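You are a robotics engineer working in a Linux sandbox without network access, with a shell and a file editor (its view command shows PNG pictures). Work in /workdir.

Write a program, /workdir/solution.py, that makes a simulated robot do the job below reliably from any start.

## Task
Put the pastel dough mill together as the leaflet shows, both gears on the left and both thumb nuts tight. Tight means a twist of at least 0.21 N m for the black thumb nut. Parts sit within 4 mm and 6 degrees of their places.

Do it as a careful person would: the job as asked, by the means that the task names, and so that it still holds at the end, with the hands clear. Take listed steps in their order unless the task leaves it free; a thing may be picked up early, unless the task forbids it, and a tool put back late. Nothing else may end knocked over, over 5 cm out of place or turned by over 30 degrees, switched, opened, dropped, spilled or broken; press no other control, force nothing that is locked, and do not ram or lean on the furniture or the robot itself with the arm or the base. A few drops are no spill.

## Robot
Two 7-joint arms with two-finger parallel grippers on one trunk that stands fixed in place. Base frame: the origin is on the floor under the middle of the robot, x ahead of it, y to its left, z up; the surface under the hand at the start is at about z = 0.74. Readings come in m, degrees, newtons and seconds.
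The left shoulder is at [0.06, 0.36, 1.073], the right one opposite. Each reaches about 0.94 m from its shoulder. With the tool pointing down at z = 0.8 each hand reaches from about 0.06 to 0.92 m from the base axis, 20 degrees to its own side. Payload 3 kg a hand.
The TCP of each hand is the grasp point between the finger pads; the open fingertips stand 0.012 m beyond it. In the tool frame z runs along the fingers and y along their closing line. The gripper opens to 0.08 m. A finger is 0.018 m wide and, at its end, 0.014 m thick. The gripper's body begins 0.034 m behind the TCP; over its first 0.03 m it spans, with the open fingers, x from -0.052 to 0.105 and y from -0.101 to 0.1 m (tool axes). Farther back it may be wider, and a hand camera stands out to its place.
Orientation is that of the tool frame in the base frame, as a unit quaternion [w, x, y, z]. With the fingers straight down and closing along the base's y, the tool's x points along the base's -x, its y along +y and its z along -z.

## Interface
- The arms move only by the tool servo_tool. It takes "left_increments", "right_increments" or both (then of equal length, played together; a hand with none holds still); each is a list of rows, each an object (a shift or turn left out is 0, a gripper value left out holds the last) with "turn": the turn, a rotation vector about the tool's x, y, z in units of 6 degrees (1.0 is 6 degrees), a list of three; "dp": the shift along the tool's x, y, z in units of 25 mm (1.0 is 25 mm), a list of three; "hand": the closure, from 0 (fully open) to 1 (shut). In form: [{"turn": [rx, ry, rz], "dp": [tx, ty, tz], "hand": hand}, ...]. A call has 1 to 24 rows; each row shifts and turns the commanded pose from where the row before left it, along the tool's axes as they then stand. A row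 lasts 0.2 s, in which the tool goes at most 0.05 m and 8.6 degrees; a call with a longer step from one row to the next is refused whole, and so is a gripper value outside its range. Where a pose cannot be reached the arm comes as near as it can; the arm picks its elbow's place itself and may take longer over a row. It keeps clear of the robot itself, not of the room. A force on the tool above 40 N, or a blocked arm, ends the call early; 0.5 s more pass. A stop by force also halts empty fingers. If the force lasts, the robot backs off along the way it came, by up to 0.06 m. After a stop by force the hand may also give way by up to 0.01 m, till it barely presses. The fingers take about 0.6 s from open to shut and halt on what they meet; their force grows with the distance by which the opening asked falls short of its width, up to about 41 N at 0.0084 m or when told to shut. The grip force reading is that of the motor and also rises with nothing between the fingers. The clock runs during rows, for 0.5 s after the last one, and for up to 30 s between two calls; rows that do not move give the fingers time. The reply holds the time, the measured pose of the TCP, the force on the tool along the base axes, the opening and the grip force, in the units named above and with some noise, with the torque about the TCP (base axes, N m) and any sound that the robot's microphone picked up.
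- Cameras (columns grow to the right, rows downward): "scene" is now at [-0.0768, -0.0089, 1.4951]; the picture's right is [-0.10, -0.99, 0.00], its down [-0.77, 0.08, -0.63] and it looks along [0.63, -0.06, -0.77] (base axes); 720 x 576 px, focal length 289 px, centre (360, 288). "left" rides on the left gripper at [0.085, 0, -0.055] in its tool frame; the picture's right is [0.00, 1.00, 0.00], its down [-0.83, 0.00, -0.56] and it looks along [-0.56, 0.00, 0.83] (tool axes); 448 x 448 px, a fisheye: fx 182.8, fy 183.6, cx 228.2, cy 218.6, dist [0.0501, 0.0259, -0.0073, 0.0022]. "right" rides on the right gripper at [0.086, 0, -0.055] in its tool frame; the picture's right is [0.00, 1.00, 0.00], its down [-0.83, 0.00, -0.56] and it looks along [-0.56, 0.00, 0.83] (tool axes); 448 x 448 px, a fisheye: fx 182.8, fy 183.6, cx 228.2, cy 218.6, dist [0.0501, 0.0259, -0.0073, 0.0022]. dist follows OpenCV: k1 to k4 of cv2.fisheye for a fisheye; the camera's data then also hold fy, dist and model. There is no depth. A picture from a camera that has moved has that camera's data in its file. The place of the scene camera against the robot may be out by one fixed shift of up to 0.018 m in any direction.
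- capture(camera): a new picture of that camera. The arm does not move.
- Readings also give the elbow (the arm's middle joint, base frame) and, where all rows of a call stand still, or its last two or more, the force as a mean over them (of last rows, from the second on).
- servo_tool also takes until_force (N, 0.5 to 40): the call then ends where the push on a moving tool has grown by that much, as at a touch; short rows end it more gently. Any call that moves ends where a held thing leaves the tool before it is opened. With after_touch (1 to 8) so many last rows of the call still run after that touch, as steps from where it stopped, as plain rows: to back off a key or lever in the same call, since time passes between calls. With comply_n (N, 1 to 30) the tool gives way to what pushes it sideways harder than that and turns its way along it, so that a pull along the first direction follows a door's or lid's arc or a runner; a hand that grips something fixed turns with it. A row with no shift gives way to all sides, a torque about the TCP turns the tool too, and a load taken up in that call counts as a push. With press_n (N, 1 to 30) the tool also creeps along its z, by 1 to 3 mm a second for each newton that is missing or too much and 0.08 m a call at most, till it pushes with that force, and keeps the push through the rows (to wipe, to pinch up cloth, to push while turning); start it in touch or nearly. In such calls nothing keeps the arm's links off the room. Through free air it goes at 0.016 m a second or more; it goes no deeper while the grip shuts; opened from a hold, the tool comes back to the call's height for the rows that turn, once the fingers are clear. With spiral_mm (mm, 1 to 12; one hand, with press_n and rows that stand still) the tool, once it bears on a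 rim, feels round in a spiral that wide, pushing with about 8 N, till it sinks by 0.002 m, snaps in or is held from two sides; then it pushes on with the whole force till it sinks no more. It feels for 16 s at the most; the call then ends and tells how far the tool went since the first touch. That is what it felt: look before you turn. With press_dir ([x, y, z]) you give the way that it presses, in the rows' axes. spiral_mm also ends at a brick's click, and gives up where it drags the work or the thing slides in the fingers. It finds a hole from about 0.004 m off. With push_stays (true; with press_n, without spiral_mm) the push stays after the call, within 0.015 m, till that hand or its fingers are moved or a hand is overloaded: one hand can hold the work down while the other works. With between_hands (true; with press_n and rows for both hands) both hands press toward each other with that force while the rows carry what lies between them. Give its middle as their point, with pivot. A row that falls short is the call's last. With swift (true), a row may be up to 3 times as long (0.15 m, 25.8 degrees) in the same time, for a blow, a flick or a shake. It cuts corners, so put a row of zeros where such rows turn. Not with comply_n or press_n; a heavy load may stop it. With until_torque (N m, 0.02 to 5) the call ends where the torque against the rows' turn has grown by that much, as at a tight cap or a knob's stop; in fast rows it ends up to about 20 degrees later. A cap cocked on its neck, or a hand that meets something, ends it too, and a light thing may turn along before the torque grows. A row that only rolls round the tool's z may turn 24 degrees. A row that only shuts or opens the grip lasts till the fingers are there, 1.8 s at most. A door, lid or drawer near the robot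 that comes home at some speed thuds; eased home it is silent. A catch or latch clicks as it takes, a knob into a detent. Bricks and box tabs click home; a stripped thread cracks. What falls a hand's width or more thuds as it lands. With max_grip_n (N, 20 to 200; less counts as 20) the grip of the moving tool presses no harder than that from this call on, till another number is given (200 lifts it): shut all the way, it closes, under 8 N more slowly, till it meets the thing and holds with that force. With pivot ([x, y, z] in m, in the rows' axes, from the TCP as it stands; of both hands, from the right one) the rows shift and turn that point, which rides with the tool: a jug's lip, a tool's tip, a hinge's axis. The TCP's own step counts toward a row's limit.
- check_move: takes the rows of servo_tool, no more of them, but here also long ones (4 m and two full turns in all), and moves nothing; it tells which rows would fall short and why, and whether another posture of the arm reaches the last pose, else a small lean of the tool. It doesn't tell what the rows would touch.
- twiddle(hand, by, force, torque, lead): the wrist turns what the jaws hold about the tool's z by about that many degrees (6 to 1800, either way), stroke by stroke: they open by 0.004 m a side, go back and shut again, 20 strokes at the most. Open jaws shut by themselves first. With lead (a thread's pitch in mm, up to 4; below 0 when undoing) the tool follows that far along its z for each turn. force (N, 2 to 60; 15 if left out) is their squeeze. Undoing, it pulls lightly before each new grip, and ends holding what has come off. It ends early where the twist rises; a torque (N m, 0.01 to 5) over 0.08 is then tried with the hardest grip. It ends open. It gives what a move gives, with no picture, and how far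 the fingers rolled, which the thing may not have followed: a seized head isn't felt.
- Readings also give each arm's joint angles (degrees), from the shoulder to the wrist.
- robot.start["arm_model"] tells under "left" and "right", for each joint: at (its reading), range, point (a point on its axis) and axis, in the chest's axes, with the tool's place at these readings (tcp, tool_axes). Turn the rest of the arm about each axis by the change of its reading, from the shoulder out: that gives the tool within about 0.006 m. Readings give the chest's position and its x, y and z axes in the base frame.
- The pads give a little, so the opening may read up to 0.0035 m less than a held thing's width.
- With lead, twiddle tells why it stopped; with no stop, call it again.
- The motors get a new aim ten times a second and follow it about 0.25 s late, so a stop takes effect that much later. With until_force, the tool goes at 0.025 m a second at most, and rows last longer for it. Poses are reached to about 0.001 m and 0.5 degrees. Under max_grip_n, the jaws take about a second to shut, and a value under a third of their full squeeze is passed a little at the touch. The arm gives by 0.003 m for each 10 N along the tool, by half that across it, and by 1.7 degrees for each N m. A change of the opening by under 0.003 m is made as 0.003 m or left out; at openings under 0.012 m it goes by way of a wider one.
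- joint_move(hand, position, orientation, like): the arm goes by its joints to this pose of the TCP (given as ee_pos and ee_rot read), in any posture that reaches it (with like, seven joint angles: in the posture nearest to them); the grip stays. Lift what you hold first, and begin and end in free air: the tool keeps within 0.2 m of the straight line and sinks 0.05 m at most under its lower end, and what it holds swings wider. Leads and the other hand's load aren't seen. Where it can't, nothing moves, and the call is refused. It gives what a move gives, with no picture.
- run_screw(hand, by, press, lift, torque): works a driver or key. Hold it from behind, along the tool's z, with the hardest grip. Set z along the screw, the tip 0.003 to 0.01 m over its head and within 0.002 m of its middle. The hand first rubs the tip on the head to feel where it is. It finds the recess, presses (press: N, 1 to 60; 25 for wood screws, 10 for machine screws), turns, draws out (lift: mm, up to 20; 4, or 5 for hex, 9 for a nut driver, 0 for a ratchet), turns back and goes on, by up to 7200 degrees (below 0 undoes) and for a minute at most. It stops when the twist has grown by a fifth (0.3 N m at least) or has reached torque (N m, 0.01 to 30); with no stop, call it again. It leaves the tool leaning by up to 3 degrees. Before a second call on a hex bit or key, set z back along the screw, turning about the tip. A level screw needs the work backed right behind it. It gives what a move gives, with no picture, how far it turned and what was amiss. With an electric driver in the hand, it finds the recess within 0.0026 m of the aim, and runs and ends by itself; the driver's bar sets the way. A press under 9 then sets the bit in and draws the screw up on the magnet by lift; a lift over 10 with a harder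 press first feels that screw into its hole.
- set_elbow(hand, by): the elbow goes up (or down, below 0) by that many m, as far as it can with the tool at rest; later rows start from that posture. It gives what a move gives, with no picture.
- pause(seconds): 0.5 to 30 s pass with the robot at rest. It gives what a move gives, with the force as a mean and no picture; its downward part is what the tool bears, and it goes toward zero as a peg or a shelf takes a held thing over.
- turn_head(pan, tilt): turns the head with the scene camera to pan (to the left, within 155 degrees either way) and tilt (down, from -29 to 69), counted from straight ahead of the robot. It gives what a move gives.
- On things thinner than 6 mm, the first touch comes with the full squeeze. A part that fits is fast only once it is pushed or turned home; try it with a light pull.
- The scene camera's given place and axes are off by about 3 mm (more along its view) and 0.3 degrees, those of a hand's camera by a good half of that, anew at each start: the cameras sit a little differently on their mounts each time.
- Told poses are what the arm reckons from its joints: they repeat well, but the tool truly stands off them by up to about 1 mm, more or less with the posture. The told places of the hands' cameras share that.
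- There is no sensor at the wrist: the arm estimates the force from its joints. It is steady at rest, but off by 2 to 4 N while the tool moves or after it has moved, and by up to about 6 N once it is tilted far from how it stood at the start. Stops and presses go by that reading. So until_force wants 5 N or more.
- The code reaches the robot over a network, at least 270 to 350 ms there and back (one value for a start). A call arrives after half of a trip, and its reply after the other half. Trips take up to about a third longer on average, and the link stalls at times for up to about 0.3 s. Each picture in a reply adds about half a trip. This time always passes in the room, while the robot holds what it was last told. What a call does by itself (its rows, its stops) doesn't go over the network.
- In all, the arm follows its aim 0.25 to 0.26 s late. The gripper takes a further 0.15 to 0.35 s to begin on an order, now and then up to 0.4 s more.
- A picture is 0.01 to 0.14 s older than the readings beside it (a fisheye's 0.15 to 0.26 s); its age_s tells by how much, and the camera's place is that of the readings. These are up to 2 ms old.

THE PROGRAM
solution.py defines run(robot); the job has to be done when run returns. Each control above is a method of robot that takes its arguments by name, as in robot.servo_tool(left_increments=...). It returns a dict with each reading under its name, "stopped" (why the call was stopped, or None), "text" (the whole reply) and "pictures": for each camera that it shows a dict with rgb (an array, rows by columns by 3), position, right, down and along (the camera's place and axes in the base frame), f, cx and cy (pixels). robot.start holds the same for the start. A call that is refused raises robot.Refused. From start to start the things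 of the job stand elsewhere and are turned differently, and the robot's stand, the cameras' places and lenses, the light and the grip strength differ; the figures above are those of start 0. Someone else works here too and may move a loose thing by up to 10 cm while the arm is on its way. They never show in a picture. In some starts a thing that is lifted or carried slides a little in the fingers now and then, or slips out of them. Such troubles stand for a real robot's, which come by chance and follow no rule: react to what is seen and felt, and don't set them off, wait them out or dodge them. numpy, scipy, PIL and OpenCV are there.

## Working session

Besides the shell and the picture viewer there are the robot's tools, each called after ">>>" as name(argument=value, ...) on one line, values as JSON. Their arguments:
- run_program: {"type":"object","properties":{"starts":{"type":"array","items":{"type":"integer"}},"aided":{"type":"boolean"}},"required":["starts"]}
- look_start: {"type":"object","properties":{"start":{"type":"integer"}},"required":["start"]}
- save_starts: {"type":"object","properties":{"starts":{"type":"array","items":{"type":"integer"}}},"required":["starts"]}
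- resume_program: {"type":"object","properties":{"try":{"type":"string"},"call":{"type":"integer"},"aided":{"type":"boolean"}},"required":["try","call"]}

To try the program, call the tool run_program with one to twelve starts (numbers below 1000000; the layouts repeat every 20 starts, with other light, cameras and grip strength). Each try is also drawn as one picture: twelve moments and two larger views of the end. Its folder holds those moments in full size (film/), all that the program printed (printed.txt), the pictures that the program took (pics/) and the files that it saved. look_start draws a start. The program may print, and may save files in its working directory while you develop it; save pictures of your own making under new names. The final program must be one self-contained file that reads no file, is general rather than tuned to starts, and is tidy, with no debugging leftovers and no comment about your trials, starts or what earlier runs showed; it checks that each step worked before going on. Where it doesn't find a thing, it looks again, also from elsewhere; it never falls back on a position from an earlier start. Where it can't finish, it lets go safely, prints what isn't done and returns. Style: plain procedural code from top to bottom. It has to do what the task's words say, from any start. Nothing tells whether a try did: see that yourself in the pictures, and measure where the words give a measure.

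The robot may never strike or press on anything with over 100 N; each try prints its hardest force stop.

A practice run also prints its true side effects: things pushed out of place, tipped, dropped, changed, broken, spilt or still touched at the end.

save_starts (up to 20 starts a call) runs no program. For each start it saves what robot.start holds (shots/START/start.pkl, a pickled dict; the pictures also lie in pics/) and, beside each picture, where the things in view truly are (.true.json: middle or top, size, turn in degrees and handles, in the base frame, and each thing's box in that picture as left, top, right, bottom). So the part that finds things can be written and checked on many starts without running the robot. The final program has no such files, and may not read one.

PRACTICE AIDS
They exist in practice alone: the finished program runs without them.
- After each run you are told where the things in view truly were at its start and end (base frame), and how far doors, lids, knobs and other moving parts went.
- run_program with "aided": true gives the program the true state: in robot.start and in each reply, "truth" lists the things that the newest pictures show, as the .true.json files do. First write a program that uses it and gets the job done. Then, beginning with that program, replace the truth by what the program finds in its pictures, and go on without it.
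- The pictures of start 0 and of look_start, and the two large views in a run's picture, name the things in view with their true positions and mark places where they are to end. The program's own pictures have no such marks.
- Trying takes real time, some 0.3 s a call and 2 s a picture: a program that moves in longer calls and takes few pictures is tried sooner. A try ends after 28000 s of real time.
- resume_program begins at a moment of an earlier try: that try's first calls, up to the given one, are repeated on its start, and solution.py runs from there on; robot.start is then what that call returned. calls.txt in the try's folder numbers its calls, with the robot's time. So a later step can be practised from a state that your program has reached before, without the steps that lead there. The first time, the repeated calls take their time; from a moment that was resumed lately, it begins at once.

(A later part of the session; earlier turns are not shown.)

```bash
cd /workdir && cat src/c_matching.py src/e_moving.py
```

```text
# ---------------------------------------------------------------- matching shapes to pictures

LOOSE = (20, 20, 20, 20, 20, 20)
LEVEL = (20, 20, 0.5, 0.02, 0.02, 20)
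FLAT = (20, 20, 0.05, 0.02, 0.02, 20)


def edge_points(view, kind, T):
    """The edge points of a shape in a view: places, pixels, normals, and pixels per mm along the normals."""
    eye = camera(view)[:3, 3]
    stride = max(1.5 * norm(eye - carry(T, middle(kind))) / view['lens']['f'], len(creases(kind)) / 1500, 1)
    points, ways = outline(kind, carry(inv(T), eye), round(stride))
    points, ways = carry(T, points), ways @ T[:3, :3].T
    pixels, distance = project(view, points)
    seen = distance < lookup(view['free'], pixels) + 1
    points, ways, pixels = points[seen], ways[seen], pixels[seen]
    slopes = (project(view, points[:, None] + 0.1 * np.eye(3))[0] - pixels[:, None]) * 10
    along = np.einsum('nk,nkd->nd', ways, slopes)
    normals = along[:, ::-1] * (-1, 1) / (norm(along)[:, None] + 1e-9)
    return points, pixels, normals, np.einsum('nkd,nd->nk', slopes, normals)


def edge_profiles(view, pixels, normals, reach):
    """Steps along the normals, and at each step how steep an edge of the picture lies there and just where."""
    steps = np.arange(-reach - 0.75, reach + 0.76, 0.25)
    profile = np.zeros((len(pixels), len(steps), 3), np.float32)
    for aside in (-0.7, 0.7) if len(pixels) else ():
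        at = (pixels + aside * normals[:, ::-1] * (-1, 1))[:, None] + steps[:, None] * normals[:, None]
        profile += cv2.remap(view['rgb'], at.astype(np.float32), None, cv2.INTER_CUBIC) / 2
    slope = norm(profile[:, 4:] - profile[:, :-4])
    before, here, after = slope[:, :-2], slope[:, 1:-1], slope[:, 2:]
    between = np.clip(0.5 * (before - after) / np.minimum(before + after - 2 * here, -1e-6), -1, 1)
    return here * ((here >= before) & (here > after)), steps[3:-3] + 0.25 * between


def clarity(slope):
    return np.clip((slope - 2.5) / 7, 0, 1)


def nearest_edges(view, pixels, normals, reach):
    """How far along each normal the picture has an edge, and how clear that edge is, from 0 to 1."""
    slopes, offsets = edge_profiles(view, pixels, normals, reach)
    best = np.arange(len(pixels)), (np.sqrt(slopes) * np.exp(-0.5 * (offsets / (0.6 * reach)) ** 2)).argmax(1)
    return offsets[best], clarity(slopes[best])


def pixel_rates(points, slopes, about):
    """How far edge points move in the picture for each mm along and each degree about the axes of a pose."""
    return np.c_[slopes @ about[:3, :3], np.radians(np.cross(points - about[:3, 3], slopes) @ about[:3, :3])]


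def nudged(T, step, about):
    return about @ shift(*step[:3]) @ turn(step[3:6]) @ inv(about) @ T


def spun(T, centre, yaw):
    return nudged(T, yaw * np.eye(6)[5], shift(*centre))


def sweep(kind, T, views, spans, about=None):
    """Tries all small moves within spans, along and about the axes of about, and takes the one that meets most edges."""
    about = shift(*carry(T, middle(kind))) if about is None else about
    moves = np.array(list(product(*[np.linspace(-span, span, 15) if span else [0] for span in spans])), np.float32)
    merit = -norm(moves / (np.array(spans) + 1e-9))
    for view in views:
        points, pixels, normals, slopes = (a[::1 + len(a) // 300] for a in edge_points(view, kind, T))
        if len(points) > 10:
            offsets = moves @ pixel_rates(points, slopes, about).T.astype(np.float32)
            reach = min(np.ceil(np.abs(offsets).max()) + 2, 30)
            edges = np.sqrt(np.clip(edge_profiles(view, pixels, normals, reach)[0] - 2.5, 0, 25) / 25)
            edges = cv2.filter2D(edges, -1, np.exp(-np.linspace(-2, 2, 17) ** 2 * 150 / (50 + reach ** 2))[None])
            columns = np.clip((offsets + reach) * 4 + 0.5, 0, edges.shape[1] - 1).astype(np.int32)
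            merit = merit + np.minimum(edges, 1)[np.arange(len(points)), columns].sum(1)
    return nudged(T, moves[merit.argmax()].astype(float), about)


def fit(kind, T, views, spread, reaches=(3, 2, 1.5, 1.5), about=None, mounts=False):
    """Moves a shape till its edges lie on those in the views. spread tells how far it may shift along and turn
    about the axes of the pose about. With mounts, the cameras' seats on the hands are corrected too."""
    about = shift(*carry(T, middle(kind))) if about is None else about
    firmness = 1 / np.r_[spread, [2, 2, 2, 0.3, 0.3, 0.3] * 2] ** 2
    moved = np.zeros(18)
    for reach in reaches:
        matrix, pull = np.diag(firmness), -firmness * moved
        for view in views:
            points, pixels, normals, slopes = edge_points(view, kind, T)
            offset, clear = nearest_edges(view, pixels, normals, reach)
            seat = -pixel_rates(points, slopes, camera(view)) * mounts
            rates = np.c_[pixel_rates(points, slopes, about), seat * (view['hand'] == 'left'), seat * (view['hand'] == 'right')]
            weighted = rates.T * clear / (1 + (offset / (0.3 * reach)) ** 2)
            matrix, pull = matrix + weighted @ rates, pull + weighted @ offset
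        step = np.linalg.solve(matrix, pull)
        moved += step
        T = nudged(T, step, about)
        for hand, k in (('left', 6), ('right', 12)) if mounts else ():
            S.mount[hand] = S.mount[hand] @ shift(*step[k:k + 3]) @ turn(step[k + 3:k + 6])
    return T


def grades(kind, T, views):
    """How well a shape at T matches the views, each from 0 to 1: its colours, its edges, the edges seen on it."""
    sums = np.zeros((4, 2))
    for view in views:
        depth, colours = render(view, seen_solids(kind), T)
        x, y, w, h = cv2.boundingRect((depth < view['free']).astype(np.uint8))
        if w < 2 or h < 2:
            continue
        corner = np.maximum((x - 5, y - 5), 0)
        window = np.s_[corner[1]:y + h + 5, corner[0]:x + w + 5]
        depth, colours, free, maps = depth[window], colours[window], view['free'][window], view['colours'][window]
        for colour in np.unique(colours[depth < free]):
            mask = ((depth < free) & (colours == colour)).astype(np.uint8)
            rim = (grow(mask, 4) > grow(mask, 1)) & (depth == FAR) & (free > grow(depth * mask, 4))
            for k, values in enumerate((maps[..., colour][mask > 0], maps[..., colour][rim])):
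                sums[k] += np.array([np.nansum(values), np.sum(values >= 0)]) * (0.1 if colour == STEEL else 1)
        _, pixels, normals, _ = edge_points(view, kind, T)
        offset, clear = nearest_edges(view, pixels, normals, 1.5)
        sums[2] += np.sum(clear * np.exp(-(offset / 0.8) ** 2)), len(pixels)
        drawn = np.zeros(depth.shape, np.uint8)
        drawn[tuple(lookup(np.dstack(np.indices(depth.shape)), pixels - corner).T)] = 1
        slope = np.hypot(*[norm(cv2.Sobel(view['rgb'][window], -1, i, 1 - i)) / 8 for i in (0, 1)])
        slope = np.clip(slope - 2.5, 0, 12) * grow((depth < free).astype(np.uint8), 1)
        sums[3] += np.sum(slope * cv2.dilate(drawn, np.ones((3, 3)))), np.sum(slope)
    on, around, edges, explained = sums[:, 0] / (sums[:, 1] + (20, 5, 10, 200))
    return np.array([on - around, edges, explained])


def grade(kind, T, views):
    return grades(kind, T, views) @ (0.4, 0.45, 0.15)


@lru_cache(None)
def marks(kind):
    """Some points just under the surface of a shape for each of its colours, the most telling colour first."""
    if kind == 'leaflet':
        foot = np.r_[np.linspace(-204, 204, 16), [-204, 204] * 4][:, None] * X
        return {PALE: foot + 5 * Y, BARE: np.r_[foot[:16] + (0, -10, 8), foot[16:] * 1.09]}
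    found = {}
    for colour, axis, lo, hi in sorted(seen_solids(kind), key=lambda solid: solid[0]):
        inset = np.minimum((hi - lo) * 0.3, 2)
        found.setdefault(colour, []).append(skin((colour, axis, lo + inset, hi - inset), 3))
    chosen = {}
    for colour, groups in found.items():
        points = np.vstack(groups)
        gaps, chosen[colour] = norm(points - points.mean(0)), []
        for _ in range(48 // len(found)):
            chosen[colour].append(points[gaps.argmax()])
            gaps = np.minimum(gaps, norm(points - chosen[colour][-1]))
    return {colour: np.array(points) for colour, points in chosen.items()}


def resting(kind, T):
    """The pose T moved up or down till the shape stands on the table."""
    return shift(z=-carry(T, cloud(kind, 4.0))[:, 2].min()) @ T


@lru_cache(None)
def ways_to_lie(kind, fallen):
    """The poses in which a thing can lie, apart from its yaw and its place on the table."""
    on_end, on_side, on_head = turn(90 * Y), turn(90 * X), turn(180 * Y)
    turns = {'bottom bearing': [on_end, on_side, on_head],
             'spacer block': [on_end, on_side],
             'top bearing': [on_end, on_side, turn(125 * Y), turn(100 * X), on_head],
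             'thumb nut': [on_side, turn(68 * X), on_head],
             'flour pan': [on_end, on_side, on_head]}.get(kind, []) * fallen
    if kind == 'leaflet':
        return [shift(z=5) @ turn(61 * X)]
    return [resting(kind, T) for T in [turn(-4.3 * (kind == 'hand wheel roller') * Y)] + turns]


def ways_to_be_propped(kind, fallen):
    """The poses in which a long part can lie on its rest, or with one end or one side on something."""
    if kind not in ROLLERS + ('top plate',):
        return []
    tilts = [7 * Y, 14 * X] if kind == 'top plate' else [7 * Y, -11 * Y, 16 * Y, -20 * Y]
    return [shift(z=14 if kind == 'top plate' else 40)] + [resting(kind, turn(tilt)) for tilt in tilts * fallen]


def colour_merit(kind, views, poses):
    """For an array of poses, how well the colours in the views agree with a shape there."""
    groups = marks(kind)
    points = np.vstack(list(groups.values()))
    placed = points @ np.swapaxes(poses[..., :3, :3], -1, -2) + poses[..., None, :3, 3]
    seen = agreement(views, placed, np.repeat(list(groups), len(points) // len(groups)))
    return seen.reshape(seen.shape[:-1] + (len(groups), -1)).mean(-1).prod(-1)


def climb(kind, views, T, size):
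    """Slides and turns a shape to where its colours agree best."""
    for step in (12, 8, 6, 4, 4, 3, 2, 2, 1, 1)[3 * (size < 100):]:
        centre = shift(*carry(T, middle(kind)))
        turned = [centre @ turn(yaw * step * 60 / size * Z) @ inv(centre) @ T for yaw in (0, -1, 1, -2, 2)]
        poses = np.array([shift(x * step, y * step) @ A for x, y, A in product((0, -1, 1), (0, -1, 1), turned)])
        T = poses[colour_merit(kind, views, poses).argmax()]
    return T


def guesses(kind, views, spots, fallen, count):
    """The likeliest poses of a thing by its colours alone. spots are places on which it may lie."""
    colour, anchor = next((c, (p.min(0) + p.max(0)) / 2) for c, p in marks(kind).items())
    size = extent(kind)
    yaws = {'frame': np.arange(-24, 25, 4), 'leaflet': np.arange(-130, -49, 5)}
    yaws = yaws.get(kind, np.arange(0, 360, 6 if size > 100 else 20))
    found = []
    for lying in ways_to_lie(kind, fallen) + ways_to_be_propped(kind, fallen):
        lying = shift(*-carry(lying, anchor)[:2]) @ lying
        likely = agreement(views, spots + carry(lying, anchor), colour)
        if kind == 'leaflet':
            likely *= agreement(views, spots - 20 * X, BARE) > 0.5
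        places = spots[likely > max(0.35, 0.5 * likely.max())]
        if not len(places):
            continue
        places = places[np.random.default_rng(0).permutation(len(places))[:1000 if kind == 'frame' else 250]]
        poses = np.array([shift(*place) for place in places])[:, None] @ [turn(yaw * Z) @ lying for yaw in yaws]
        poses, kept = poses.reshape(-1, 4, 4), []
        for T in poses[np.argsort(-colour_merit(kind, views, poses))[:200]]:
            if len(kept) < count and all(apart(kind, T, other) > 0.15 * size for other in kept):
                kept.append(T)
        found += [climb(kind, views, T, size) for T in kept]
    merits = [colour_merit(kind, views, T) for T in found]
    return [T for T, merit in zip(found, merits) if merit > 0.7 * max(merits)]


def alike(kind):
    """The turns of a shape that leave it as it was."""
    if kind == 'thumb nut':
        return [turn(yaw * Z) for yaw in range(0, 360, 15)]
    if kind in ('frame', 'leaflet') + ROLLERS:
        return [np.eye(4)]
    turns = [np.eye(4), turn(180 * Z)]
    return turns + [T @ shift(z=42) @ turn(180 * X) for T in turns if kind == 'spacer block']


def apart(kind, A, B):
    """How far the points of a shape at pose A lie from their like at pose B."""
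    points = np.vstack(list(marks(kind).values()))
    if kind in ROLLERS:
        points = points * X
    return min(norm(carry(A @ T, points) - carry(B, points)).max() for T in alike(kind))


def settle(kind, T, views):
    """Fits a shape that lies on something level, from up to some mm off."""
    T = sweep(kind, T, views, (9, 9, 0, 0, 0, min(20, 1200 / extent(kind))))
    return fit(kind, T, views, FLAT)


def best_match(kind, poses, views):
    """The grade and the pose of the best fit that starts from one of these poses."""
    if not poses:
        return 0, None
    T = max([settle(kind, T, views) for T in poses], key=lambda T: grade(kind, T, views))
    if kind == 'frame':
        return grade(kind, T, views), T
    level = fit(kind, T, views, LEVEL, (1.5, 1.5))
    tipped = fit(kind, T, views, LOOSE, (4, 3, 2, 2, 1.5, 1.5))
    if grade(kind, tipped, views) > grade(kind, level, views) + (0 if kind in ROLLERS else 0.05):
        level = tipped
    return grade(kind, level, views), level


# ---------------------------------------------------------------- moving the arms

SIDE = {'left': 1, 'right': -1}
OTHER = {'left': 'right', 'right': 'left'}
MAP_CORNER, MAP_CELL, MAP_SIZE = np.array([0.0, -900.0]), 1.5, (800, 1200)
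MOST_STRAIN, UTMOST_STRAIN = 5, 8


class Setback(Exception):
    """A step did not go as planned."""


def tool(hand):
    T = shift(*(np.array(S.read[hand + '_ee_pos']) * 1000 - TABLE))
    T[:3, :3] = Rotation.from_quat(np.roll(S.read[hand + '_ee_rot'], -1)).as_matrix()
    return T


def opening(hand):
    return S.read[hand + '_width'] * 1000


def call(name, **arguments):
    """Calls one of the robot's controls, keeps its readings and notices when the held part is gone."""
    try:
        reply = getattr(S.robot, name)(**arguments)
    except S.robot.Refused as refusal:
        raise Setback('a call was refused: %s' % refusal)
    S.read.update(reply)
    part = S.held
    if part and ('left the tool' in (reply.get('stopped') or '') or opening(part.hand) < part.width - 5):
        part.pose, S.held, S.mishap = tool(part.hand) @ part.grip, None, True
        S.missing.append(part)
        raise Setback('the %s slipped out of the fingers' % part.kind)
    return reply


def look(hand):
    return make_view(hand, call('capture', camera=hand)['pictures'][hand], tool(hand), opening(hand))


def set_opening(hand, width):
    """Opens or shuts the fingers. Tells whether that went without a stop."""
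    S.shut[hand] = width == 0
    rows = [{'hand': float(np.clip(1 - width / 80, 0, 1))}]
    return not call('servo_tool', **{hand + '_increments': rows})['stopped']


def rows_through(poses):
    steps = [inv(A) @ B for A, B in zip(poses, poses[1:])]
    return [{'dp': (T[:3, 3] / 25).tolist(), 'turn': (turn_of(T) / 6).tolist()} for T in steps]


def line(A, B, stride, swing):
    """Poses from A to B, at most stride mm and swing degrees apart."""
    way, spin = B[:3, 3] - A[:3, 3], turn_of(inv(A) @ B)
    count = max(1, int(np.ceil(max(norm(way) / stride, norm(spin) / swing))))
    return [shift(*way * k / count) @ A @ turn(spin * k / count) for k in range(1, count + 1)]


def follow(hand, poses, **options):
    """Takes the hand through the poses. Tells whether it got to the last one."""
    poses = [tool(hand)] + poses
    for k in range(0, len(poses) - 1, 24):
        stopped = call('servo_tool', **{hand + '_increments': rows_through(poses[k:k + 25])}, **options)['stopped']
        miss = inv(poses[k:k + 25][-1]) @ tool(hand)
        if stopped or norm(miss[:3, 3]) > 10 or norm(turn_of(miss)) > 3:
            return False
    return True


def ease(hand, goal, stride=5.0):
    """Moves straight and slowly, and stops at a touch. Tells whether the hand got there."""
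    return follow(hand, line(tool(hand), goal, stride, 2), until_force=9)


def map_cells(points):
    cells = np.clip((points[..., :2] - MAP_CORNER) / MAP_CELL, 0, np.array(MAP_SIZE) - 1).astype(np.int32)
    return cells[..., 0], cells[..., 1]


def height_map(things, margin):
    """The height of the highest thing within margin of each place on the table."""
    heights = np.zeros(MAP_SIZE, np.float32)
    for thing in things:
        points = carry(thing.pose, cloud(thing.kind, 2.0))
        np.maximum.at(heights, map_cells(points), points[:, 2] + 12 * (thing.kind == 'leaflet'))
    return grow(heights, max(1, round(margin / MAP_CELL)))


def headroom(heights, points):
    return (points[:, 2] - heights[map_cells(points)]).min()


@lru_cache(None)
def hand_points(width):
    return np.vstack([skin(solid, 4) for solid in fingers(width)] + [skin(solid, 6) for solid in PALM + WRIST[:3]]
                     + [skin(solid, 12) for solid in WRIST[3:]])


@lru_cache(None)
def joint_points(play):
    return np.vstack([carry(turn(swivel * Z), skin(WRIST_JOINT, 13)) for swivel in range(-play, play + 1, 30)])


def arm_points(hand, T, width):
    """Points all over the hand at pose T and on the wrist joint behind it. That joint stands toward the elbow,
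    with some play, as the arm picks the elbow's place itself."""
    wrist = carry(T, -207 * Z)
    back = np.r_[0.55 * ((60, 360 * SIDE[hand]) - wrist[:2]), 500 - wrist[2]] @ T[:3, :3]
    joint = T @ turn(np.degrees(np.arctan2(back[1], back[0])) * Z)
    return np.vstack([carry(T, hand_points(round(width))), carry(joint, joint_points(30 if T[2, 2] < -0.88 else 60))])


def polar(hand, T):
    """A tool pose as distance and bearing from the shoulder, roll from the middle of the wrist's range, height, lean."""
    x, y = T[:2, 3] - (60, 360 * SIDE[hand])
    bearing = np.degrees(np.arctan2(y, x))
    axis = np.array([T[1, 2], -T[0, 2], 0])
    lean = axis / (norm(axis) + 1e-12) * angle(-Z, T[:3, 2])
    level = turn(-lean) @ T
    roll = np.degrees(np.arctan2(-level[1, 0], -level[0, 0])) - bearing + 45 * SIDE[hand]
    return np.r_[np.hypot(x, y), bearing, (roll + 180) % 360 - 180, T[2, 3], lean[:2]]


def from_polar(hand, radius, bearing, roll, z, lean_x=0.0, lean_y=0.0):
    x, y = radius * np.cos(np.radians(bearing)), radius * np.sin(np.radians(bearing))
    yaw = bearing + roll - 45 * SIDE[hand]
    return shift(60 + x, 360 * SIDE[hand] + y, z) @ turn((lean_x, lean_y, 0)) @ turn(yaw * Z) @ DOWN


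def strain(hand, T):
    """How awkward a tool pose is for an arm: too far out, too close in, too far across the body, too near the end
    of the wrist's roll, or like one on the way to which the arm was held up."""
    radius, bearing, roll = polar(hand, T @ shift(z=-207))[:3]
    excess = np.array([(radius - 690) / 40, (400 - radius) / 45, (-bearing * SIDE[hand] - 55) / 10, (abs(roll) - 120) / 16])
    barred = any(arm == hand and norm(B[:2, 3] - T[:2, 3]) < 90 and np.trace(B[:3, :3].T @ T[:3, :3]) > 2.5
                 for arm, B in S.barred)
    return np.sum(np.maximum(excess, 0) ** 2) + UTMOST_STRAIN * barred


def arc(hand, A, B, stride, swing):
    """Poses from A to B that swing round the shoulder and keep the wrist within its range."""
    a, b = polar(hand, A), polar(hand, B)
    d = b - a
    length = norm(np.r_[d[0], np.radians(d[1]) * max(a[0], b[0]), d[3]])
    count = max(1, int(np.ceil(max(length / stride, np.hypot(d[1] + d[2], norm(d[4:])) / swing))))
    return [from_polar(hand, *(a + d * k / count)) for k in range(1, count + 1)]


def paced(poses, stride, swing):
    """Rows along a finely divided path, which speed up and slow down gently and let the arm come to rest."""
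    fine = [poses[0]] + [T for A, B in zip(poses, poses[1:]) for T in line(A, B, 1.5, 0.5)]
    work = np.cumsum([0] + [max(norm(B[:3, 3] - A[:3, 3]) / stride, norm(turn_of(inv(A) @ B)) / swing)
                            for A, B in zip(fine, fine[1:])])
    pace = np.ones(int(np.ceil(work[-1])) + 1)
    pace[[0, -1]] = 0.5
    marks = np.searchsorted(work, np.cumsum(pace) / pace.sum() * work[-1] - 1e-9)
    return [fine[min(k, len(fine) - 1)] for k in marks] + [fine[-1]] * 3


def travel(hand, goal):
    """Takes the hand over everything on the way, to a pose or to a safe height above it. A load goes so high that
    the fingers would pass over it if it fell."""
    load = S.held if S.held and S.held.hand == hand else None
    heights = np.maximum(height_map(S.things, 14), 0 if load else 70)
    path = [tool(hand)] + arc(hand, tool(hand), goal, 10, 5)
    need = []
    for T in path:
        points = arm_points(hand, T, opening(hand))
        if load:
            fall = shift(z=-24 if load.kind in ROLLERS else -12)
            points = np.vstack([points, carry(fall @ T @ load.grip, cloud(load.kind, 4.0))])
        need.append(max(T[2, 3] + 16 - headroom(heights, points), 0 if load else T[2, 3]))
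    order = np.arange(len(need))
    need = np.minimum(np.maximum.accumulate(need), np.maximum.accumulate(need[::-1])[::-1])
    need[0] = max(need[0], path[0][2, 3])
    need = (need - 14 * np.maximum(np.abs(order - order[:, None]) - 1, 0)).max(1)
    route = [path[0]] + [shift(z=z - T[2, 3]) @ T for z, T in zip(need, path)]
    if not follow(hand, paced(route, *((22, 6) if load else (38, 7.8)))):
        S.barred.append((hand, goal))
        raise Setback('the %s arm was held up on its way' % hand)


def within_reach(hand, poses):
    """Whether the arm can go through these poses in turn."""
    poses = [tool(hand)] + poses
    path = poses[:1] + [T for A, B in zip(poses, poses[1:]) for T in arc(hand, A, B, 250, 70)]
    try:
        return 'every row is in reach' in S.robot.check_move(**{hand + '_increments': rows_through(path)})['text']
    except S.robot.Refused:
        return False


def park(hand):
    goal = shift(400, 620 * SIDE[hand], 350) @ DOWN
    if norm(tool(hand)[:3, 3] - goal[:3, 3]) > 30:
        travel(hand, goal)


def look_from(hand, T):
    park(OTHER[hand])
    travel(hand, T)
    return look(hand)
```

```bash
cd /workdir && cat src/f_stock.py src/g_grasps.py
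```

```text
# ---------------------------------------------------------------- keeping track of things

STOCK = ['top plate', 'hand wheel roller', 'plain roller', 'roller rest', 'flour pan'] + [
    kind for kind in ('thumb nut', 'top bearing', 'bottom bearing', 'spacer block') for _ in range(2)]
FIXTURES = ('frame', 'leaflet', 'plate rest', 'roller rest')
LOOKOUTS = (('left', 420, 300), ('left', 680, 300), ('left', 680, 0),
            ('right', 680, -300), ('right', 420, -300), ('right', 420, 0))


def new_thing(kind, pose=None):
    return SimpleNamespace(kind=kind, pose=pose, seated=False, moves=0)


def without(things, thing):
    return [other for other in things if other is not thing]


def all_of(kind):
    """The things of a kind that lie about."""
    return [thing for thing in S.things if thing.kind == kind and not thing.seated]


def gap(thing, other):
    a, b = (carry(each.pose, cloud(each.kind, 12.0))[:, :2] for each in (thing, other))
    return norm(a[:, None] - b).min()


def nut_on_its_side(thing):
    return thing.kind == 'thumb nut' and abs(thing.pose[2, 2]) < 0.95


def pass_mark(kind):
    return {'frame': 0.56, 'thumb nut': 0.5, 'top bearing': 0.5, 'bottom bearing': 0.5}.get(kind, 0.42)


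def survey(yaw):
    """Views of the whole table."""
    return [look_from(hand, shift(x, y, 310) @ turn(-yaw * SIDE[hand] * Z) @ DOWN) for hand, x, y in LOOKOUTS]


def nearer_hand(place):
    return min(SIDE, key=lambda hand: abs(polar(hand, shift(*place) @ DOWN)[0] - 540))


def look_round(hand, place, height):
    """Views of a place from three sides."""
    radius, bearing = polar(hand, shift(*place) @ DOWN)[:2]
    rolls = np.array([110, 0, -110]) * np.copysign(1, polar(hand, tool(hand))[2])
    return [look_from(hand, from_polar(hand, np.clip(radius, 400, 720), bearing, roll, height)) for roll in rolls]


def table_spots():
    spots = grid((600, 0), (500, 800), 4)
    return spots[on_table(spots, 12)]


def find_leaflet(views):
    """Gives how well the best guess for the leaflet behind the frame agrees with the views, and that guess."""
    views, spots = among(views, [S.frame]), table_spots()
    poses = guesses('leaflet', views, spots[spots[:, 0] > S.frame.pose[0, 3]], False, 3)
    return max([(0, None)] + [(colour_merit('leaflet', views, T), T) for T in poses], key=lambda guess: guess[0])


def find_workplace():
    """Finds the table, the frame and the leaflet, and checks the hand cameras against the frame. Gives the views."""
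    views, frame = [], S.frame
    for yaw in (0, 70):
        views += survey(yaw)
        S.table = find_table(views)
        near = [blank_surroundings(view) for view in views]
        mark, frame.pose = best_match('frame', guesses('frame', near, grid((550, 0), 220, 5), False, 3), near)
        merit, leaflet = find_leaflet(views) if mark > pass_mark('frame') else (0, None)
        if merit > 0.8:
            break
    if mark <= pass_mark('frame'):
        raise Setback('the frame is nowhere to be seen')
    S.things = [frame] + [new_thing('leaflet', leaflet)] * bool(merit > 0.5)
    for hand in ('right', 'left'):
        for x, y, z, yaw in ((-30, 0, 230, 0), (0, 10, 190, -100), (10, -20, 210, 60)):
            views.append(look_from(hand, frame.pose @ shift(x, y * SIDE[hand], z) @ turn(yaw * SIDE[hand] * Z) @ DOWN))
    frame.pose = fit('frame', frame.pose, views, FLAT, (8, 6, 4, 3, 2))
    frame.pose = fit('frame', frame.pose, views, FLAT, (8, 6, 4, 3, 2, 2, 1.5, 1.5, 1.5), mounts=True)
    return views


def in_sight(thing, views):
    points = carry(thing.pose, np.vstack(list(marks(thing.kind).values())))
    sights = [(view['free'], *project(view, points)) for view in views]
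    return any(np.mean(distance < np.minimum(lookup(free, pixels), 330)) > 0.8 for free, pixels, distance in sights)


def lose(thing):
    S.things = without(S.things, thing)
    S.missing.append(thing)


def recheck(views, target=None):
    """Fits the target and the loose things in sight anew. Those that are no longer there go missing."""
    all_there = True
    for thing in S.things:
        if thing.seated or thing.kind in FIXTURES or not (thing is target or in_sight(thing, views)):
            continue
        between = among(views, without(S.things, thing))
        if thing is target or in_sight(thing, between):
            centre = carry(thing.pose, middle(thing.kind))
            yaws = (0, 36, -36, 72, -72) if thing.kind in BLOCKS or nut_on_its_side(thing) else (0,)
            mark, pose = best_match(thing.kind, [spun(thing.pose, centre, yaw) for yaw in yaws], between)
            if mark > pass_mark(thing.kind):
                thing.pose = pose
            else:
                lose(thing)
                all_there = False
    return all_there


def search(views):
    """Looks for the missing things in these views."""
    views = among([blank_surroundings(view) for view in views], S.things)
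    spots = table_spots()
    spots = spots[height_map(all_of('leaflet'), 8)[map_cells(spots)] == 0]
    if S.mishap:
        tops = spots + height_map(S.things, 0)[map_cells(spots)][:, None] * Z
        spots = np.vstack([spots, tops[tops[:, 2] > 0]])
    for thing in sorted(S.missing, key=lambda thing: STOCK.index(thing.kind)):
        poses = guesses(thing.kind, views, spots, S.mishap, 3) + [thing.pose] * (thing.pose is not None)
        mark, pose = best_match(thing.kind, poses, views)
        if mark > pass_mark(thing.kind):
            found = [new_thing(thing.kind, pose)]
            if thing.kind == 'top plate' and abs(pose[2, 3] - 14) < 2 and not all_of('plate rest'):
                found.append(new_thing('plate rest', shift(z=-14) @ pose))
            S.missing, S.things, views = without(S.missing, thing), S.things + found, among(views, found)


def take_stock():
    """Looks for the missing things: round where they were last, then all over the table."""
    for thing in S.missing:
        if thing.pose is not None and any(thing is other for other in S.missing):
            place = carry(thing.pose, middle(thing.kind))
            views = look_round(nearer_hand(place), place, 190)
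            recheck(views)
            search(views)
    for yaw in (70, 0):
        if any(thing.kind not in FIXTURES for thing in S.missing):
            views = survey(yaw)
            recheck(views)
            search(views)


# ---------------------------------------------------------------- choosing a grasp

# For each part: its width in the fingers, heights of the grasp over its foot, shifts toward the hand's camera.
FITTING_HOLDS = {
    'flour pan': (56, (20,), (14, 20, 26)),
    'bottom bearing': (21, (19,), (0,)),
    'spacer block': (21, (37,), (0,)),
    'top bearing': (14, (38, 40.5), (0,)),
    'plain roller': (40, (0, 4), range(-26, 51, 8)),
    'hand wheel roller': (40, (0, 4), range(-26, 51, 8)),
    'top plate': (58, (5, 14), (0, -10, 10, -20, 20)),
    'thumb nut': (31, (23,), (0,)),
}


def suits(kind, grasp, width):
    """Whether the hand, at this pose in a part's frame, meets the part with its pads alone."""
    points = carry(inv(grasp), cloud(kind, 2.0))
    return not inside(PALM + WRIST, points - 3 * Z).any() and not inside(fingers(width + 2), points - 1.5 * Z).any()


@lru_cache(None)
def fitting_holds(kind):
    """Grasps from above with which a part can go into the frame: (cost, tool pose in the part's frame, width)."""
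    width, heights, shifts = FITTING_HOLDS[kind]
    leans = (0,) if kind == 'thumb nut' else (0, -8, 8, -16, 16, -24, 24)
    yaws = range(0, 360, 30 if kind == 'top bearing' else 180)
    holds = [(abs(lean) / 8 + abs(x) / 20 + (z - heights[0]) / 6 + (yaw % 180 > 0),
              shift(z=z) @ turn(yaw * Z) @ DOWN @ shift(x) @ turn(lean * Y), width)
             for z, x, lean, yaw in product(heights, shifts, leans, yaws)]
    return [hold for hold in holds if suits(kind, *hold[1:])]


def pinches(kind):
    """Where the fingers can close on a part: (cost, a pose in the part's frame with y along their line, width)."""
    centre = shift(z={'top bearing': 11, 'thumb nut': 18.5}.get(kind, middle(kind)[2]))
    if kind in BLOCKS:
        found = [(0, centre, 21), (1, centre @ turn(90 * Z), 36), (1, centre @ turn(90 * X), 2 * middle(kind)[2])]
        stem = [(2, shift(z=34) @ turn(yaw * Z), 14) for yaw in range(0, 180, 30)]
        return found[:2] + stem if kind == 'top bearing' else found
    reach = {'top plate': 80, 'thumb nut': 0}.get(kind, 40)
    found = [(abs(x) / 20, shift(x) @ centre, FITTING_HOLDS[kind][0]) for x in range(-reach, reach + 1, 20)]
    if kind == 'flour pan':
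        found += [(4, shift(54.2 * s, 0, 15) @ turn(90 * Z), 1.5) for s in (-1, 1)]
        found += [(4, shift(0, 22 * s, 11) @ turn(90 * X), 22) for s in (-1, 1)]
    return found


@lru_cache(None)
def moving_holds(kind):
    """Grasps from all sides, for standing a part up or for taking it to a better place."""
    leans = range(-32, 33, 8) if kind in ROLLERS + ('top plate',) else range(0, 360, 8)
    holds = []
    for (cost, pinch, width), flip, lean, back in product(pinches(kind), (0, 180), leans, (0, 4, 8, 11)):
        grasp = pinch @ turn(flip * Z) @ DOWN @ turn(lean * Y) @ shift(z=-back)
        for cost_down, _, _ in ways_down(kind, inv(grasp))[:1] if suits(kind, grasp, width) else ():
            holds.append((cost + cost_down + back / 8, grasp, width))
    return holds


def stances(part):
    """Poses that all describe the part as it lies, each with a cost."""
    T = part.pose
    if part.kind in ROLLERS:
        level = T @ turn(-np.degrees(np.arctan2(T[2, 1], T[2, 2])) * X)
        return [(abs(roll) / 12, level @ turn(roll * X)) for roll in (0, -8, 8, -16, 16, -24, 24)]
    if nut_on_its_side(part):
        T = T @ turn(np.degrees(np.arctan2(T[2, 1], T[2, 0])) * Z)
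        return [(0, T), (0, T @ turn(180 * Z))]
    return [(0, T @ A) for A in alike(part.kind)]


def way_in(T):
    """The way back from a grasp: as nearly straight up as the fingers allow."""
    way = Z - T[2, 1] * T[:3, 1]
    return way / norm(way)


def can_grasp(heights, hand, T, width):
    return all(headroom(heights, arm_points(hand, shift(*back * way_in(T)) @ T, width)) > 1.2 for back in (0, 20, 50))


def drop_at(heights, hand, T, width):
    """How far above the pose T the hand has to let go."""
    return max(0, 2 - headroom(heights, arm_points(hand, T, width + 8)))


def ways_down(kind, grip):
    """The ways to let go of a part so held: (cost, its pose in the fingers, its pose at rest). Upright costs least."""
    found = []
    turns = alike(kind)[::6] if kind == 'thumb nut' else alike(kind)
    for lying, A, tip in product(ways_to_lie(kind, True), turns, (0, -6, 6, -12, 12)):
        at_rest = shift(*-carry(lying @ A, middle(kind))[:2]) @ lying @ A
        pose = turn(tip * (at_rest @ inv(grip))[:3, 1]) @ at_rest
        if (pose @ inv(grip))[2, 2] < -0.55:
            pose = resting(kind, pose)
            if carry(pose @ inv(grip), hand_points(50))[:, 2].min() > 1:
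                found.append((10 * (1 - lying[2, 2]) + abs(tip) / 6, pose, at_rest))
    return sorted(found, key=lambda way: way[0])


def grasps(part, holds, skew=0, most_strain=MOST_STRAIN):
    """The grasps among holds that an arm could make on the part as it lies. With a skew, the fingers come down
    that many degrees off square, and turn the part as they shut. Where the hand has bumped twice, it goes no more."""
    found, places = [], {hand: tool(hand)[:2, 3] for hand in SIDE}
    for (stance_cost, pose), (hold_cost, grasp, width) in product(stances(part), holds):
        T = pose @ grasp
        if T[2, 2] > -0.55 or abs(T[2, 1]) > 0.5:
            continue
        if skew:
            T = spun(T, T[:3, 3], skew)
            grasp = inv(pose) @ T
        bumps = sum(norm(B[:3, 3] - T[:3, 3]) < 8 and abs(B[:3, 1] @ T[:3, 1]) > 0.97 for B in S.bumps)
        for hand in SIDE:
            effort = strain(hand, T) + 2.5 * bumps ** 2
            if effort < most_strain:
                cost = hold_cost + stance_cost + effort + norm(places[hand] - T[:2, 3]) / 1500 + 3 * (1 + T[2, 2])
                found.append(SimpleNamespace(cost=cost, hand=hand, pose=pose, grasp=grasp, width=width, skew=skew, then=[]))
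    return found


def first_workable(part, plans):
    """The cheapest plan that leaves the hand room round the part and that the arm can carry out."""
    tight, wide = (height_map(without(S.things, part), margin) for margin in (3, 9))
    roomy = []
    for plan in sorted(plans, key=lambda plan: plan.cost):
        T = plan.pose @ plan.grasp
        for heights, play, cost in ((wide, 10, 0), (tight, 8, 1.5), (tight, 4, 3))[:2 if plan.skew else 3]:
            if len(roomy) < 60 and can_grasp(heights, plan.hand, T, min(80, plan.width + 2 * play)):
                plan.opening, plan.cost = min(80, plan.width + 2 * play), plan.cost + cost
                roomy.append(plan)
                break
    for plan in sorted(roomy, key=lambda plan: plan.cost)[:20]:
        T = plan.pose @ plan.grasp
        park(OTHER[plan.hand])
        if within_reach(plan.hand, [shift(z=150) @ T, T, shift(z=150) @ T] + plan.then):
            return plan
    return None


def plan_fitting(part, step):
    """A grasp with which the part can go straight to its seat."""
    tight, wide = (height_map(without(S.things, part), margin) for margin in (2, 6))
    drops, plans = {}, []
    for plan in grasps(part, fitting_holds(part.kind)):
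        T, key = S.frame.pose @ step.seat @ shift(z=step.thread) @ plan.grasp, (plan.hand, id(plan.grasp))
        if key not in drops:
            drops[key] = [drop_at(heights, plan.hand, T, plan.width) for heights in (tight, wide)]
        drop, wary_drop = drops[key]
        effort = max(strain(plan.hand, T @ turn(roll * Z)) for roll in {0, FIRST_TURN * bool(step.thread)})
        if drop < step.slack - 1 and effort < MOST_STRAIN:
            plan.cost += effort + 2 * (wary_drop > step.slack)
            plan.then = [shift(z=max(drop, 190 - T[2, 3])) @ T, shift(z=drop) @ T]
            plans.append(plan)
    return first_workable(part, plans)


def plan_moving(part):
    """A grasp with which the part can be set down elsewhere, as nearly upright as may be."""
    skews = (0, 12, -12) if extent(part.kind) > 100 else (0, 12, -12, 24, -24)
    for most_strain, skew in product(np.linspace(MOST_STRAIN, UTMOST_STRAIN, 3), skews):
        plan = first_workable(part, grasps(part, moving_holds(part.kind), skew, most_strain))
        if plan:
            return plan
    return None
```

```bash
cd /workdir && cat src/h_handling.py src/i_job.py; cat dev/ed.py
```

```text
# ---------------------------------------------------------------- handling the parts

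PROBES = [(0, 0), (0, 0), (1.2, 0), (-1.2, 0), (0, 1), (0, -1), (2.4, 0), (-2.4, 0),
          (1.2, 1.2), (-1.2, -1.2), (1.2, -1.2), (-1.2, 1.2), (3.6, 0), (-3.6, 0)]


def pick_up(part, plan):
    """Looks at the part from its side and again just before the hand goes down, and takes it."""
    hand, part.pose = plan.hand, plan.pose
    T = part.pose @ plan.grasp
    views = [look_from(hand, T @ turn(np.copysign(90, polar(hand, T)[2]) * Z))]
    set_opening(hand, plan.opening)
    views.append(look_from(hand, shift(*80 * way_in(T)) @ T))
    if not recheck(views, part):
        raise Setback('not everything lies where it was seen')
    T = part.pose @ plan.grasp
    if not can_grasp(height_map(without(S.things, part), 2), hand, T, plan.opening):
        raise Setback('the hand has no room at the %s' % part.kind)
    for back, stride in ((50, 5), (12, 5), (4, 4), (0, 2)):
        if not ease(hand, shift(*back * way_in(T)) @ T, stride):
            S.bumps.append(T)
            lose(part)
            raise Setback('the hand touched something on its way to the %s' % part.kind)
    shut = set_opening(hand, 0)
    views = among([look(hand)], without(S.things, part))
    T = views[0]['tool']
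    squared = spun(part.pose, T[:3, 3], plan.skew)
    centred = T @ shift(y=-carry(inv(T) @ squared, plan.grasp[:3, 3])[1]) @ inv(T) @ squared
    pose = fit(part.kind, centred, views, (0.01, 0.5, 1, 0.01, 0.01, 3), about=T)
    if not shut or abs(opening(hand) - plan.width) > 4 or grade(part.kind, pose, views) < 0.25:
        lose(part)
        raise Setback('the fingers did not get the %s as planned' % part.kind)
    part.hand, part.width, part.grip = hand, opening(hand), inv(T) @ pose
    S.things, S.held = without(S.things, part), part


def check_grip(view):
    """Brings the grip up to date where the held part has slid down or turned between the pads."""
    part, views, T = S.held, among([view], S.things), view['tool']
    about = T @ turn(np.degrees(np.arctan2(-T[2, 0], -T[2, 2])) * Y)
    by_stem = part.kind == 'top bearing' and part.width < 17
    slid = sweep(part.kind, T @ part.grip, views, (0, 0, 7, 0, 0, 21 * by_stem), about)
    slid = fit(part.kind, slid, views, (0.01, 0.3, 3, 0.01, 0.01, 5 if by_stem else 1), about=about)
    turned = sweep(part.kind, slid, views, (7, 0, 7, 0, min(28, 2100 / extent(part.kind)), 0), about)
    turned = fit(part.kind, turned, views, (3, 0.3, 3, 0.1, 5, 1), about=about)
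    scores = [grade(part.kind, pose, views) for pose in (T @ part.grip, slid, turned)]
    best = np.argmax(scores - np.array([0, 0.03, 0.12]))
    part.grip = inv(T) @ (T @ part.grip, slid, turned)[best]
    if best == 2 and extent(part.kind) < 100:
        raise Setback('the %s has turned in the fingers' % part.kind)


def let_go(pose):
    """Opens the fingers a little; the part is then expected at this pose."""
    part, S.held = S.held, None
    part.pose = pose
    S.things.append(part)
    set_opening(part.hand, part.width + 8)


def set_aside():
    """Sets the held part down on a free spot, upright if it can, and turned so that it is easy to take again."""
    part, hand = S.held, S.held.hand
    spots = grid((600, 0), (400, 600), 20)
    spots = spots[on_table(spots, 50 + extent(part.kind) / 2)]
    near, far, room = (height_map(S.things, margin) for margin in (8, 30, 135))
    spots = spots[near[map_cells(spots)] == 0]
    costs = 4.0 * (room[map_cells(spots)] > 0) + 4 * (room[map_cells(spots)] > 47)
    costs += np.abs(norm(spots[:, :2] - tool(hand)[:2, 3]) - 100) / 50
    costs += np.abs(norm(spots[:, :2] - (60, 360 * SIDE[hand])) - 560) / 70
    for _, lying, at_rest in ways_down(part.kind, part.grip)[:4]:
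        options = []
        for k, yaw in product(np.argsort(costs)[:400], range(0, 360, 30)):
            place = shift(*spots[k]) @ turn(yaw * Z)
            pose = place @ lying
            T = pose @ inv(part.grip)
            if (len(options) < 80 and strain(hand, T) < 2
                    and not far[map_cells(carry(pose, cloud(part.kind, 4.0)))].any()
                    and headroom(near, arm_points(hand, T, part.width + 8)) > 0.5):
                askew = angle(pose[:3, 0], -Y) if part.kind in ROLLERS else abs(polar(hand, T)[2] + 45 * SIDE[hand])
                options.append((costs[k] + strain(hand, T) + askew / 22, place, T))
        for _, place, T in sorted(options, key=lambda option: option[0])[:12]:
            if within_reach(hand, [shift(z=100) @ T, T]):
                travel(hand, T)
                if ease(hand, shift(z=5) @ T):
                    ease(hand, shift(z=-2) @ T, 1.5)
                return let_go(place @ at_rest)
    raise Setback('there is no free spot for the %s' % part.kind)


def aim_at_seat(step, views):
    """Takes a new view of the frame and the held part, and gives the pose of the seat as the camera sees it."""
    part = S.held
    view = look(part.hand)
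    check_grip(view)
    seated = [thing for thing in S.things if thing.seated]
    views += among([view], seated + [new_thing(part.kind, view['tool'] @ part.grip)])
    frame = fit('frame', S.frame.pose, views[-2:], (2, 2, 1, 0.1, 0.1, 0.5), about=S.frame.pose @ step.seat)
    return frame @ step.seat


def start_thread(hand):
    """Turns the held nut a little under a light push. Tells whether it then withstands a light pull."""
    height = tool(hand)[2, 3]
    call('servo_tool', **{hand + '_increments': [{'turn': [0, 0, FIRST_TURN / 36]}] * 6}, press_n=5)
    ease(hand, shift(z=7) @ tool(hand), 1)
    return tool(hand)[2, 3] < height + 2


def lower_into(step):
    """Lowers the held part into its seat, feeling for the way in if it meets a rim. Gives the pose of the seat."""
    part, hand, views = S.held, S.held.hand, []
    heights = height_map(S.things, 2)
    travel(hand, S.frame.pose @ step.seat @ inv(part.grip))
    for probe in [None] + PROBES:
        seat = aim_at_seat(step, views)
        goal = seat @ shift(z=step.thread) @ inv(part.grip)
        drop = drop_at(heights, hand, S.frame.pose @ step.seat @ inv(seat) @ goal, part.width)
        askew = norm(part.grip[:2, 2]) > 0.06 or norm(part.grip[:2, 3]) > 2.5 or part.grip[2, 3] > 29
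        if drop > step.slack or (askew and part.kind == 'thumb nut'):
            raise Setback('the %s has slid too far in the fingers' % part.kind)
        if probe is None:
            if not (ease(hand, shift(z=tool(hand)[2, 3] - goal[2, 3]) @ goal) and ease(hand, shift(z=step.entry + 10) @ goal)):
                raise Setback('the %s touched something above its seat' % part.kind)
            continue
        goal = shift(*seat[:3, :3] @ np.r_[probe, 0]) @ goal
        end = drop or -4
        stages = [(step.entry + 6, 5), (step.entry + 3, 3), (max(step.entry - 6, end), 1)]
        stages += [(end + 8, 5), (end, 2)] if step.entry - 6 > end else []
        all(ease(hand, shift(z=height) @ goal, stride) for height, stride in stages)
        if tool(hand)[2, 3] - goal[2, 3] < step.slack and (not step.thread or start_thread(hand)):
            return seat
        follow(hand, line(tool(hand), shift(z=goal[2, 3] + step.entry + 10 - tool(hand)[2, 3]) @ tool(hand), 6, 2))
    raise Setback('the %s does not go into its seat' % part.kind)


def round_nut(hand, seat, roll):
    """The tool pose in which the fingers stand round a nut on its stud."""
    return from_polar(hand, *polar(hand, seat @ DOWN)[:2], roll, 164)


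def tighten(nut, seat):
    """Turns a nut down on its stud till it is tight, taking it afresh for each spell of turning."""
    hand = nut.hand
    if norm(tool(hand)[:3, 3] - seat[:3, 3]) > 45:
        look_from(hand, round_nut(hand, seat, 0))
        set_opening(hand, 48)
        if not ease(hand, round_nut(hand, seat, 0)):
            raise Setback('the hand touched something on its way to the thumb nut')
    for _ in range(6):
        stopped = call('twiddle', hand=hand, by=1800, force=15, torque=NUT_TORQUE, lead=NUT_PITCH)['stopped'] or ''
        ease(hand, round_nut(hand, seat, polar(hand, tool(hand))[2]))
        views = among([look(hand)], without(S.things, nut))
        pose = sweep(nut.kind, seat @ shift(z=3.5), views, (0, 0, 7, 0, 0, 0))
        nut.pose = fit(nut.kind, pose, views, (0.05, 0.05, 3, 0.1, 0.1, 0.1))
        if 'hold nothing' in stopped or grade(nut.kind, nut.pose, views) < 0.3:
            lose(nut)
            S.mishap = True
            raise Setback('the thumb nut has left its stud')
        if 'torque asked for' in stopped:
            return
    raise Setback('the thumb nut does not come tight')


def check_seat(part, seat):
    """Looks at a part from all round to see that it sits in its seat."""
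    views = among(look_round(part.hand, seat[:3, 3], 170), without(S.things, part))
    aside = sweep(part.kind, seat, views, (4, 0, 4, 0, 4, 0), seat @ shift(*middle(part.kind)))
    poses = [fit(part.kind, pose, views, (3, 3, 3, 1, 1, 2)) for pose in (seat, aside)]
    scores = [grade(part.kind, pose, views) for pose in poses]
    part.pose = poses[int(scores[1] > scores[0] + 0.04)]
    if max(scores) < 0.45:
        lose(part)
        S.mishap = True
        raise Setback('the %s is not in its seat' % part.kind)
    if apart(part.kind, part.pose, seat) > 4:
        raise Setback('the %s sits askew' % part.kind)
    part.pose, part.seated = seat, True


def make_room(parts):
    """Sets one of these parts down in a better way, or else takes a loose thing out of the hand's way."""
    loose = [thing for thing in S.things if not thing.seated and thing.kind not in FIXTURES + (parts[0].kind,)]
    near = [thing for thing in loose if min(gap(thing, other) for other in parts + [S.frame]) < 90]
    near.sort(key=lambda thing: (thing.moves, -carry(thing.pose, cloud(thing.kind, 4.0))[:, 2].max()))
    for thing in sorted(parts + near, key=lambda thing: thing.moves // 3):
        plan = plan_moving(thing)
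        if plan:
            thing.moves += 1
            pick_up(thing, plan)
            return set_aside()
    for part in parts:
        lose(part)
    raise Setback('no %s can be got hold of' % parts[0].kind)


def fit_part(step):
    """One go at a step. Tells whether it is done; if not, room has been made for the next go."""
    seat = S.frame.pose @ step.seat
    parts = all_of(step.kind)
    if not parts:
        raise Setback('no %s is to be seen' % step.kind)
    parts.sort(key=lambda part: norm((part.pose - seat)[:3, 3]))
    parts = [part for part in parts if norm((part.pose - seat)[:2, 3]) < 15] or parts
    for part in parts:
        if apart(part.kind, part.pose, seat @ shift(z=step.thread / 2)) < 4 + step.thread / 2:
            part.hand = nearer_hand(seat[:3, 3])
        else:
            plan = plan_fitting(part, step)
            if not plan:
                continue
            pick_up(part, plan)
            seat = lower_into(step)
            let_go(seat @ shift(z=step.thread))
        if step.thread:
            tighten(part, seat)
        check_seat(part, S.frame.pose @ step.seat)
        return True
    make_room(parts)
    return False


def raise_hands():
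    for hand in SIDE:
        if tool(hand)[2, 3] < 200:
            if S.shut.get(hand):
                set_opening(hand, opening(hand) + 8)
            follow(hand, line(tool(hand), shift(z=200 - tool(hand)[2, 3]) @ tool(hand), 20, 2))


def recover():
    """Frees the hands after a setback and finds out where things are."""
    if S.held:
        set_aside()
    raise_hands()
    take_stock()


# ---------------------------------------------------------------- the job

def step(kind, x, y, z, yaw, entry, slack, thread=0.0):
    """A part's seat in the frame, how high above it the way gets narrow, how high above it the part may be let go,
    and how far it has to be screwed down."""
    return SimpleNamespace(kind=kind, seat=shift(x, y, z) @ turn(yaw * Z), entry=entry, slack=slack, thread=thread)


STEPS = [
    step('flour pan', 0, 0, 8, -90, 3, 2),
    step('bottom bearing', 0, 75, 40, 0, 88, 73),
    step('bottom bearing', 0, -75, 40, 0, 88, 73),
    step('hand wheel roller', 0, 0, 62, -90, 7, 4),
    step('spacer block', 0, 75, 62, 0, 66, 51),
    step('spacer block', 0, -75, 62, 0, 66, 51),
    step('plain roller', 0, 0, 104, -90, 7, 4),
    step('top bearing', 0, 75, 104, 0, 24, 9),
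    step('top bearing', 0, -75, 104, 0, 24, 9),
    step('top plate', 0, 0, 128, -90, 19, 3),
    step('thumb nut', -22, 75, 136, 0, 0, 3.5, 7.5),
    step('thumb nut', 22, -75, 136, 0, 0, 3.5, 7.5),
]


def report(setback):
    print('At %.0f s, %s.' % (S.read['clock'], setback))


def do_step(step):
    """Has several goes at a step. Tells whether it is done."""
    shaken, S.barred, S.bumps = bool(S.missing), [], []
    for _ in range(15):
        try:
            if shaken:
                recover()
            shaken = False
            if fit_part(step):
                return True
        except Setback as setback:
            report(setback)
            shaken = True
    return False


def wind_up():
    """Sets down what is held, at worst on what lies under it, and takes both hands clear."""
    for attempt in range(4):
        try:
            if S.held and attempt < 2:
                set_aside()
            elif S.held:
                hand = S.held.hand
                ease(hand, resting(S.held.kind, tool(hand) @ S.held.grip) @ inv(S.held.grip), 3)
                let_go(tool(hand) @ S.held.grip)
            raise_hands()
            for hand in SIDE:
                park(hand)
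            return
        except Setback as setback:
            report(setback)


def run(robot):
    S.robot, S.read, S.held, S.mishap = robot, dict(robot.start), None, False
    S.frame, S.things, S.missing = new_thing('frame'), [], [new_thing(kind) for kind in STOCK]
    S.rays, S.table_tone, S.shut, S.barred, S.bumps = {}, {}, {}, [], []
    S.mount = {hand: inv(tool(hand)) @ told_pose(robot.start['pictures'][hand]) for hand in SIDE}
    to_do = list(STEPS)
    try:
        search(find_workplace())
        while to_do and do_step(to_do[0]):
            to_do.pop(0)
    except Setback as setback:
        report(setback)
    wind_up()
    print('Not done: ' + ', '.join(step.kind for step in to_do) if to_do else 'The mill is together.')
import glob,os
F={os.path.basename(p)[0]:p for p in glob.glob('/workdir/src/*.py')}
def sub(f,a,b):
    p=F[f]; s=open(p).read(); assert s.count(a)==1,(f,a,s.count(a)); open(p,'w').write(s.replace(a,b))
def between(f,a,b,new):
    p=F[f]; s=open(p).read(); i=s.index(a); j=s.index(b,i) if b else len(s); open(p,'w').write(s[:i]+new+s[j:])
```

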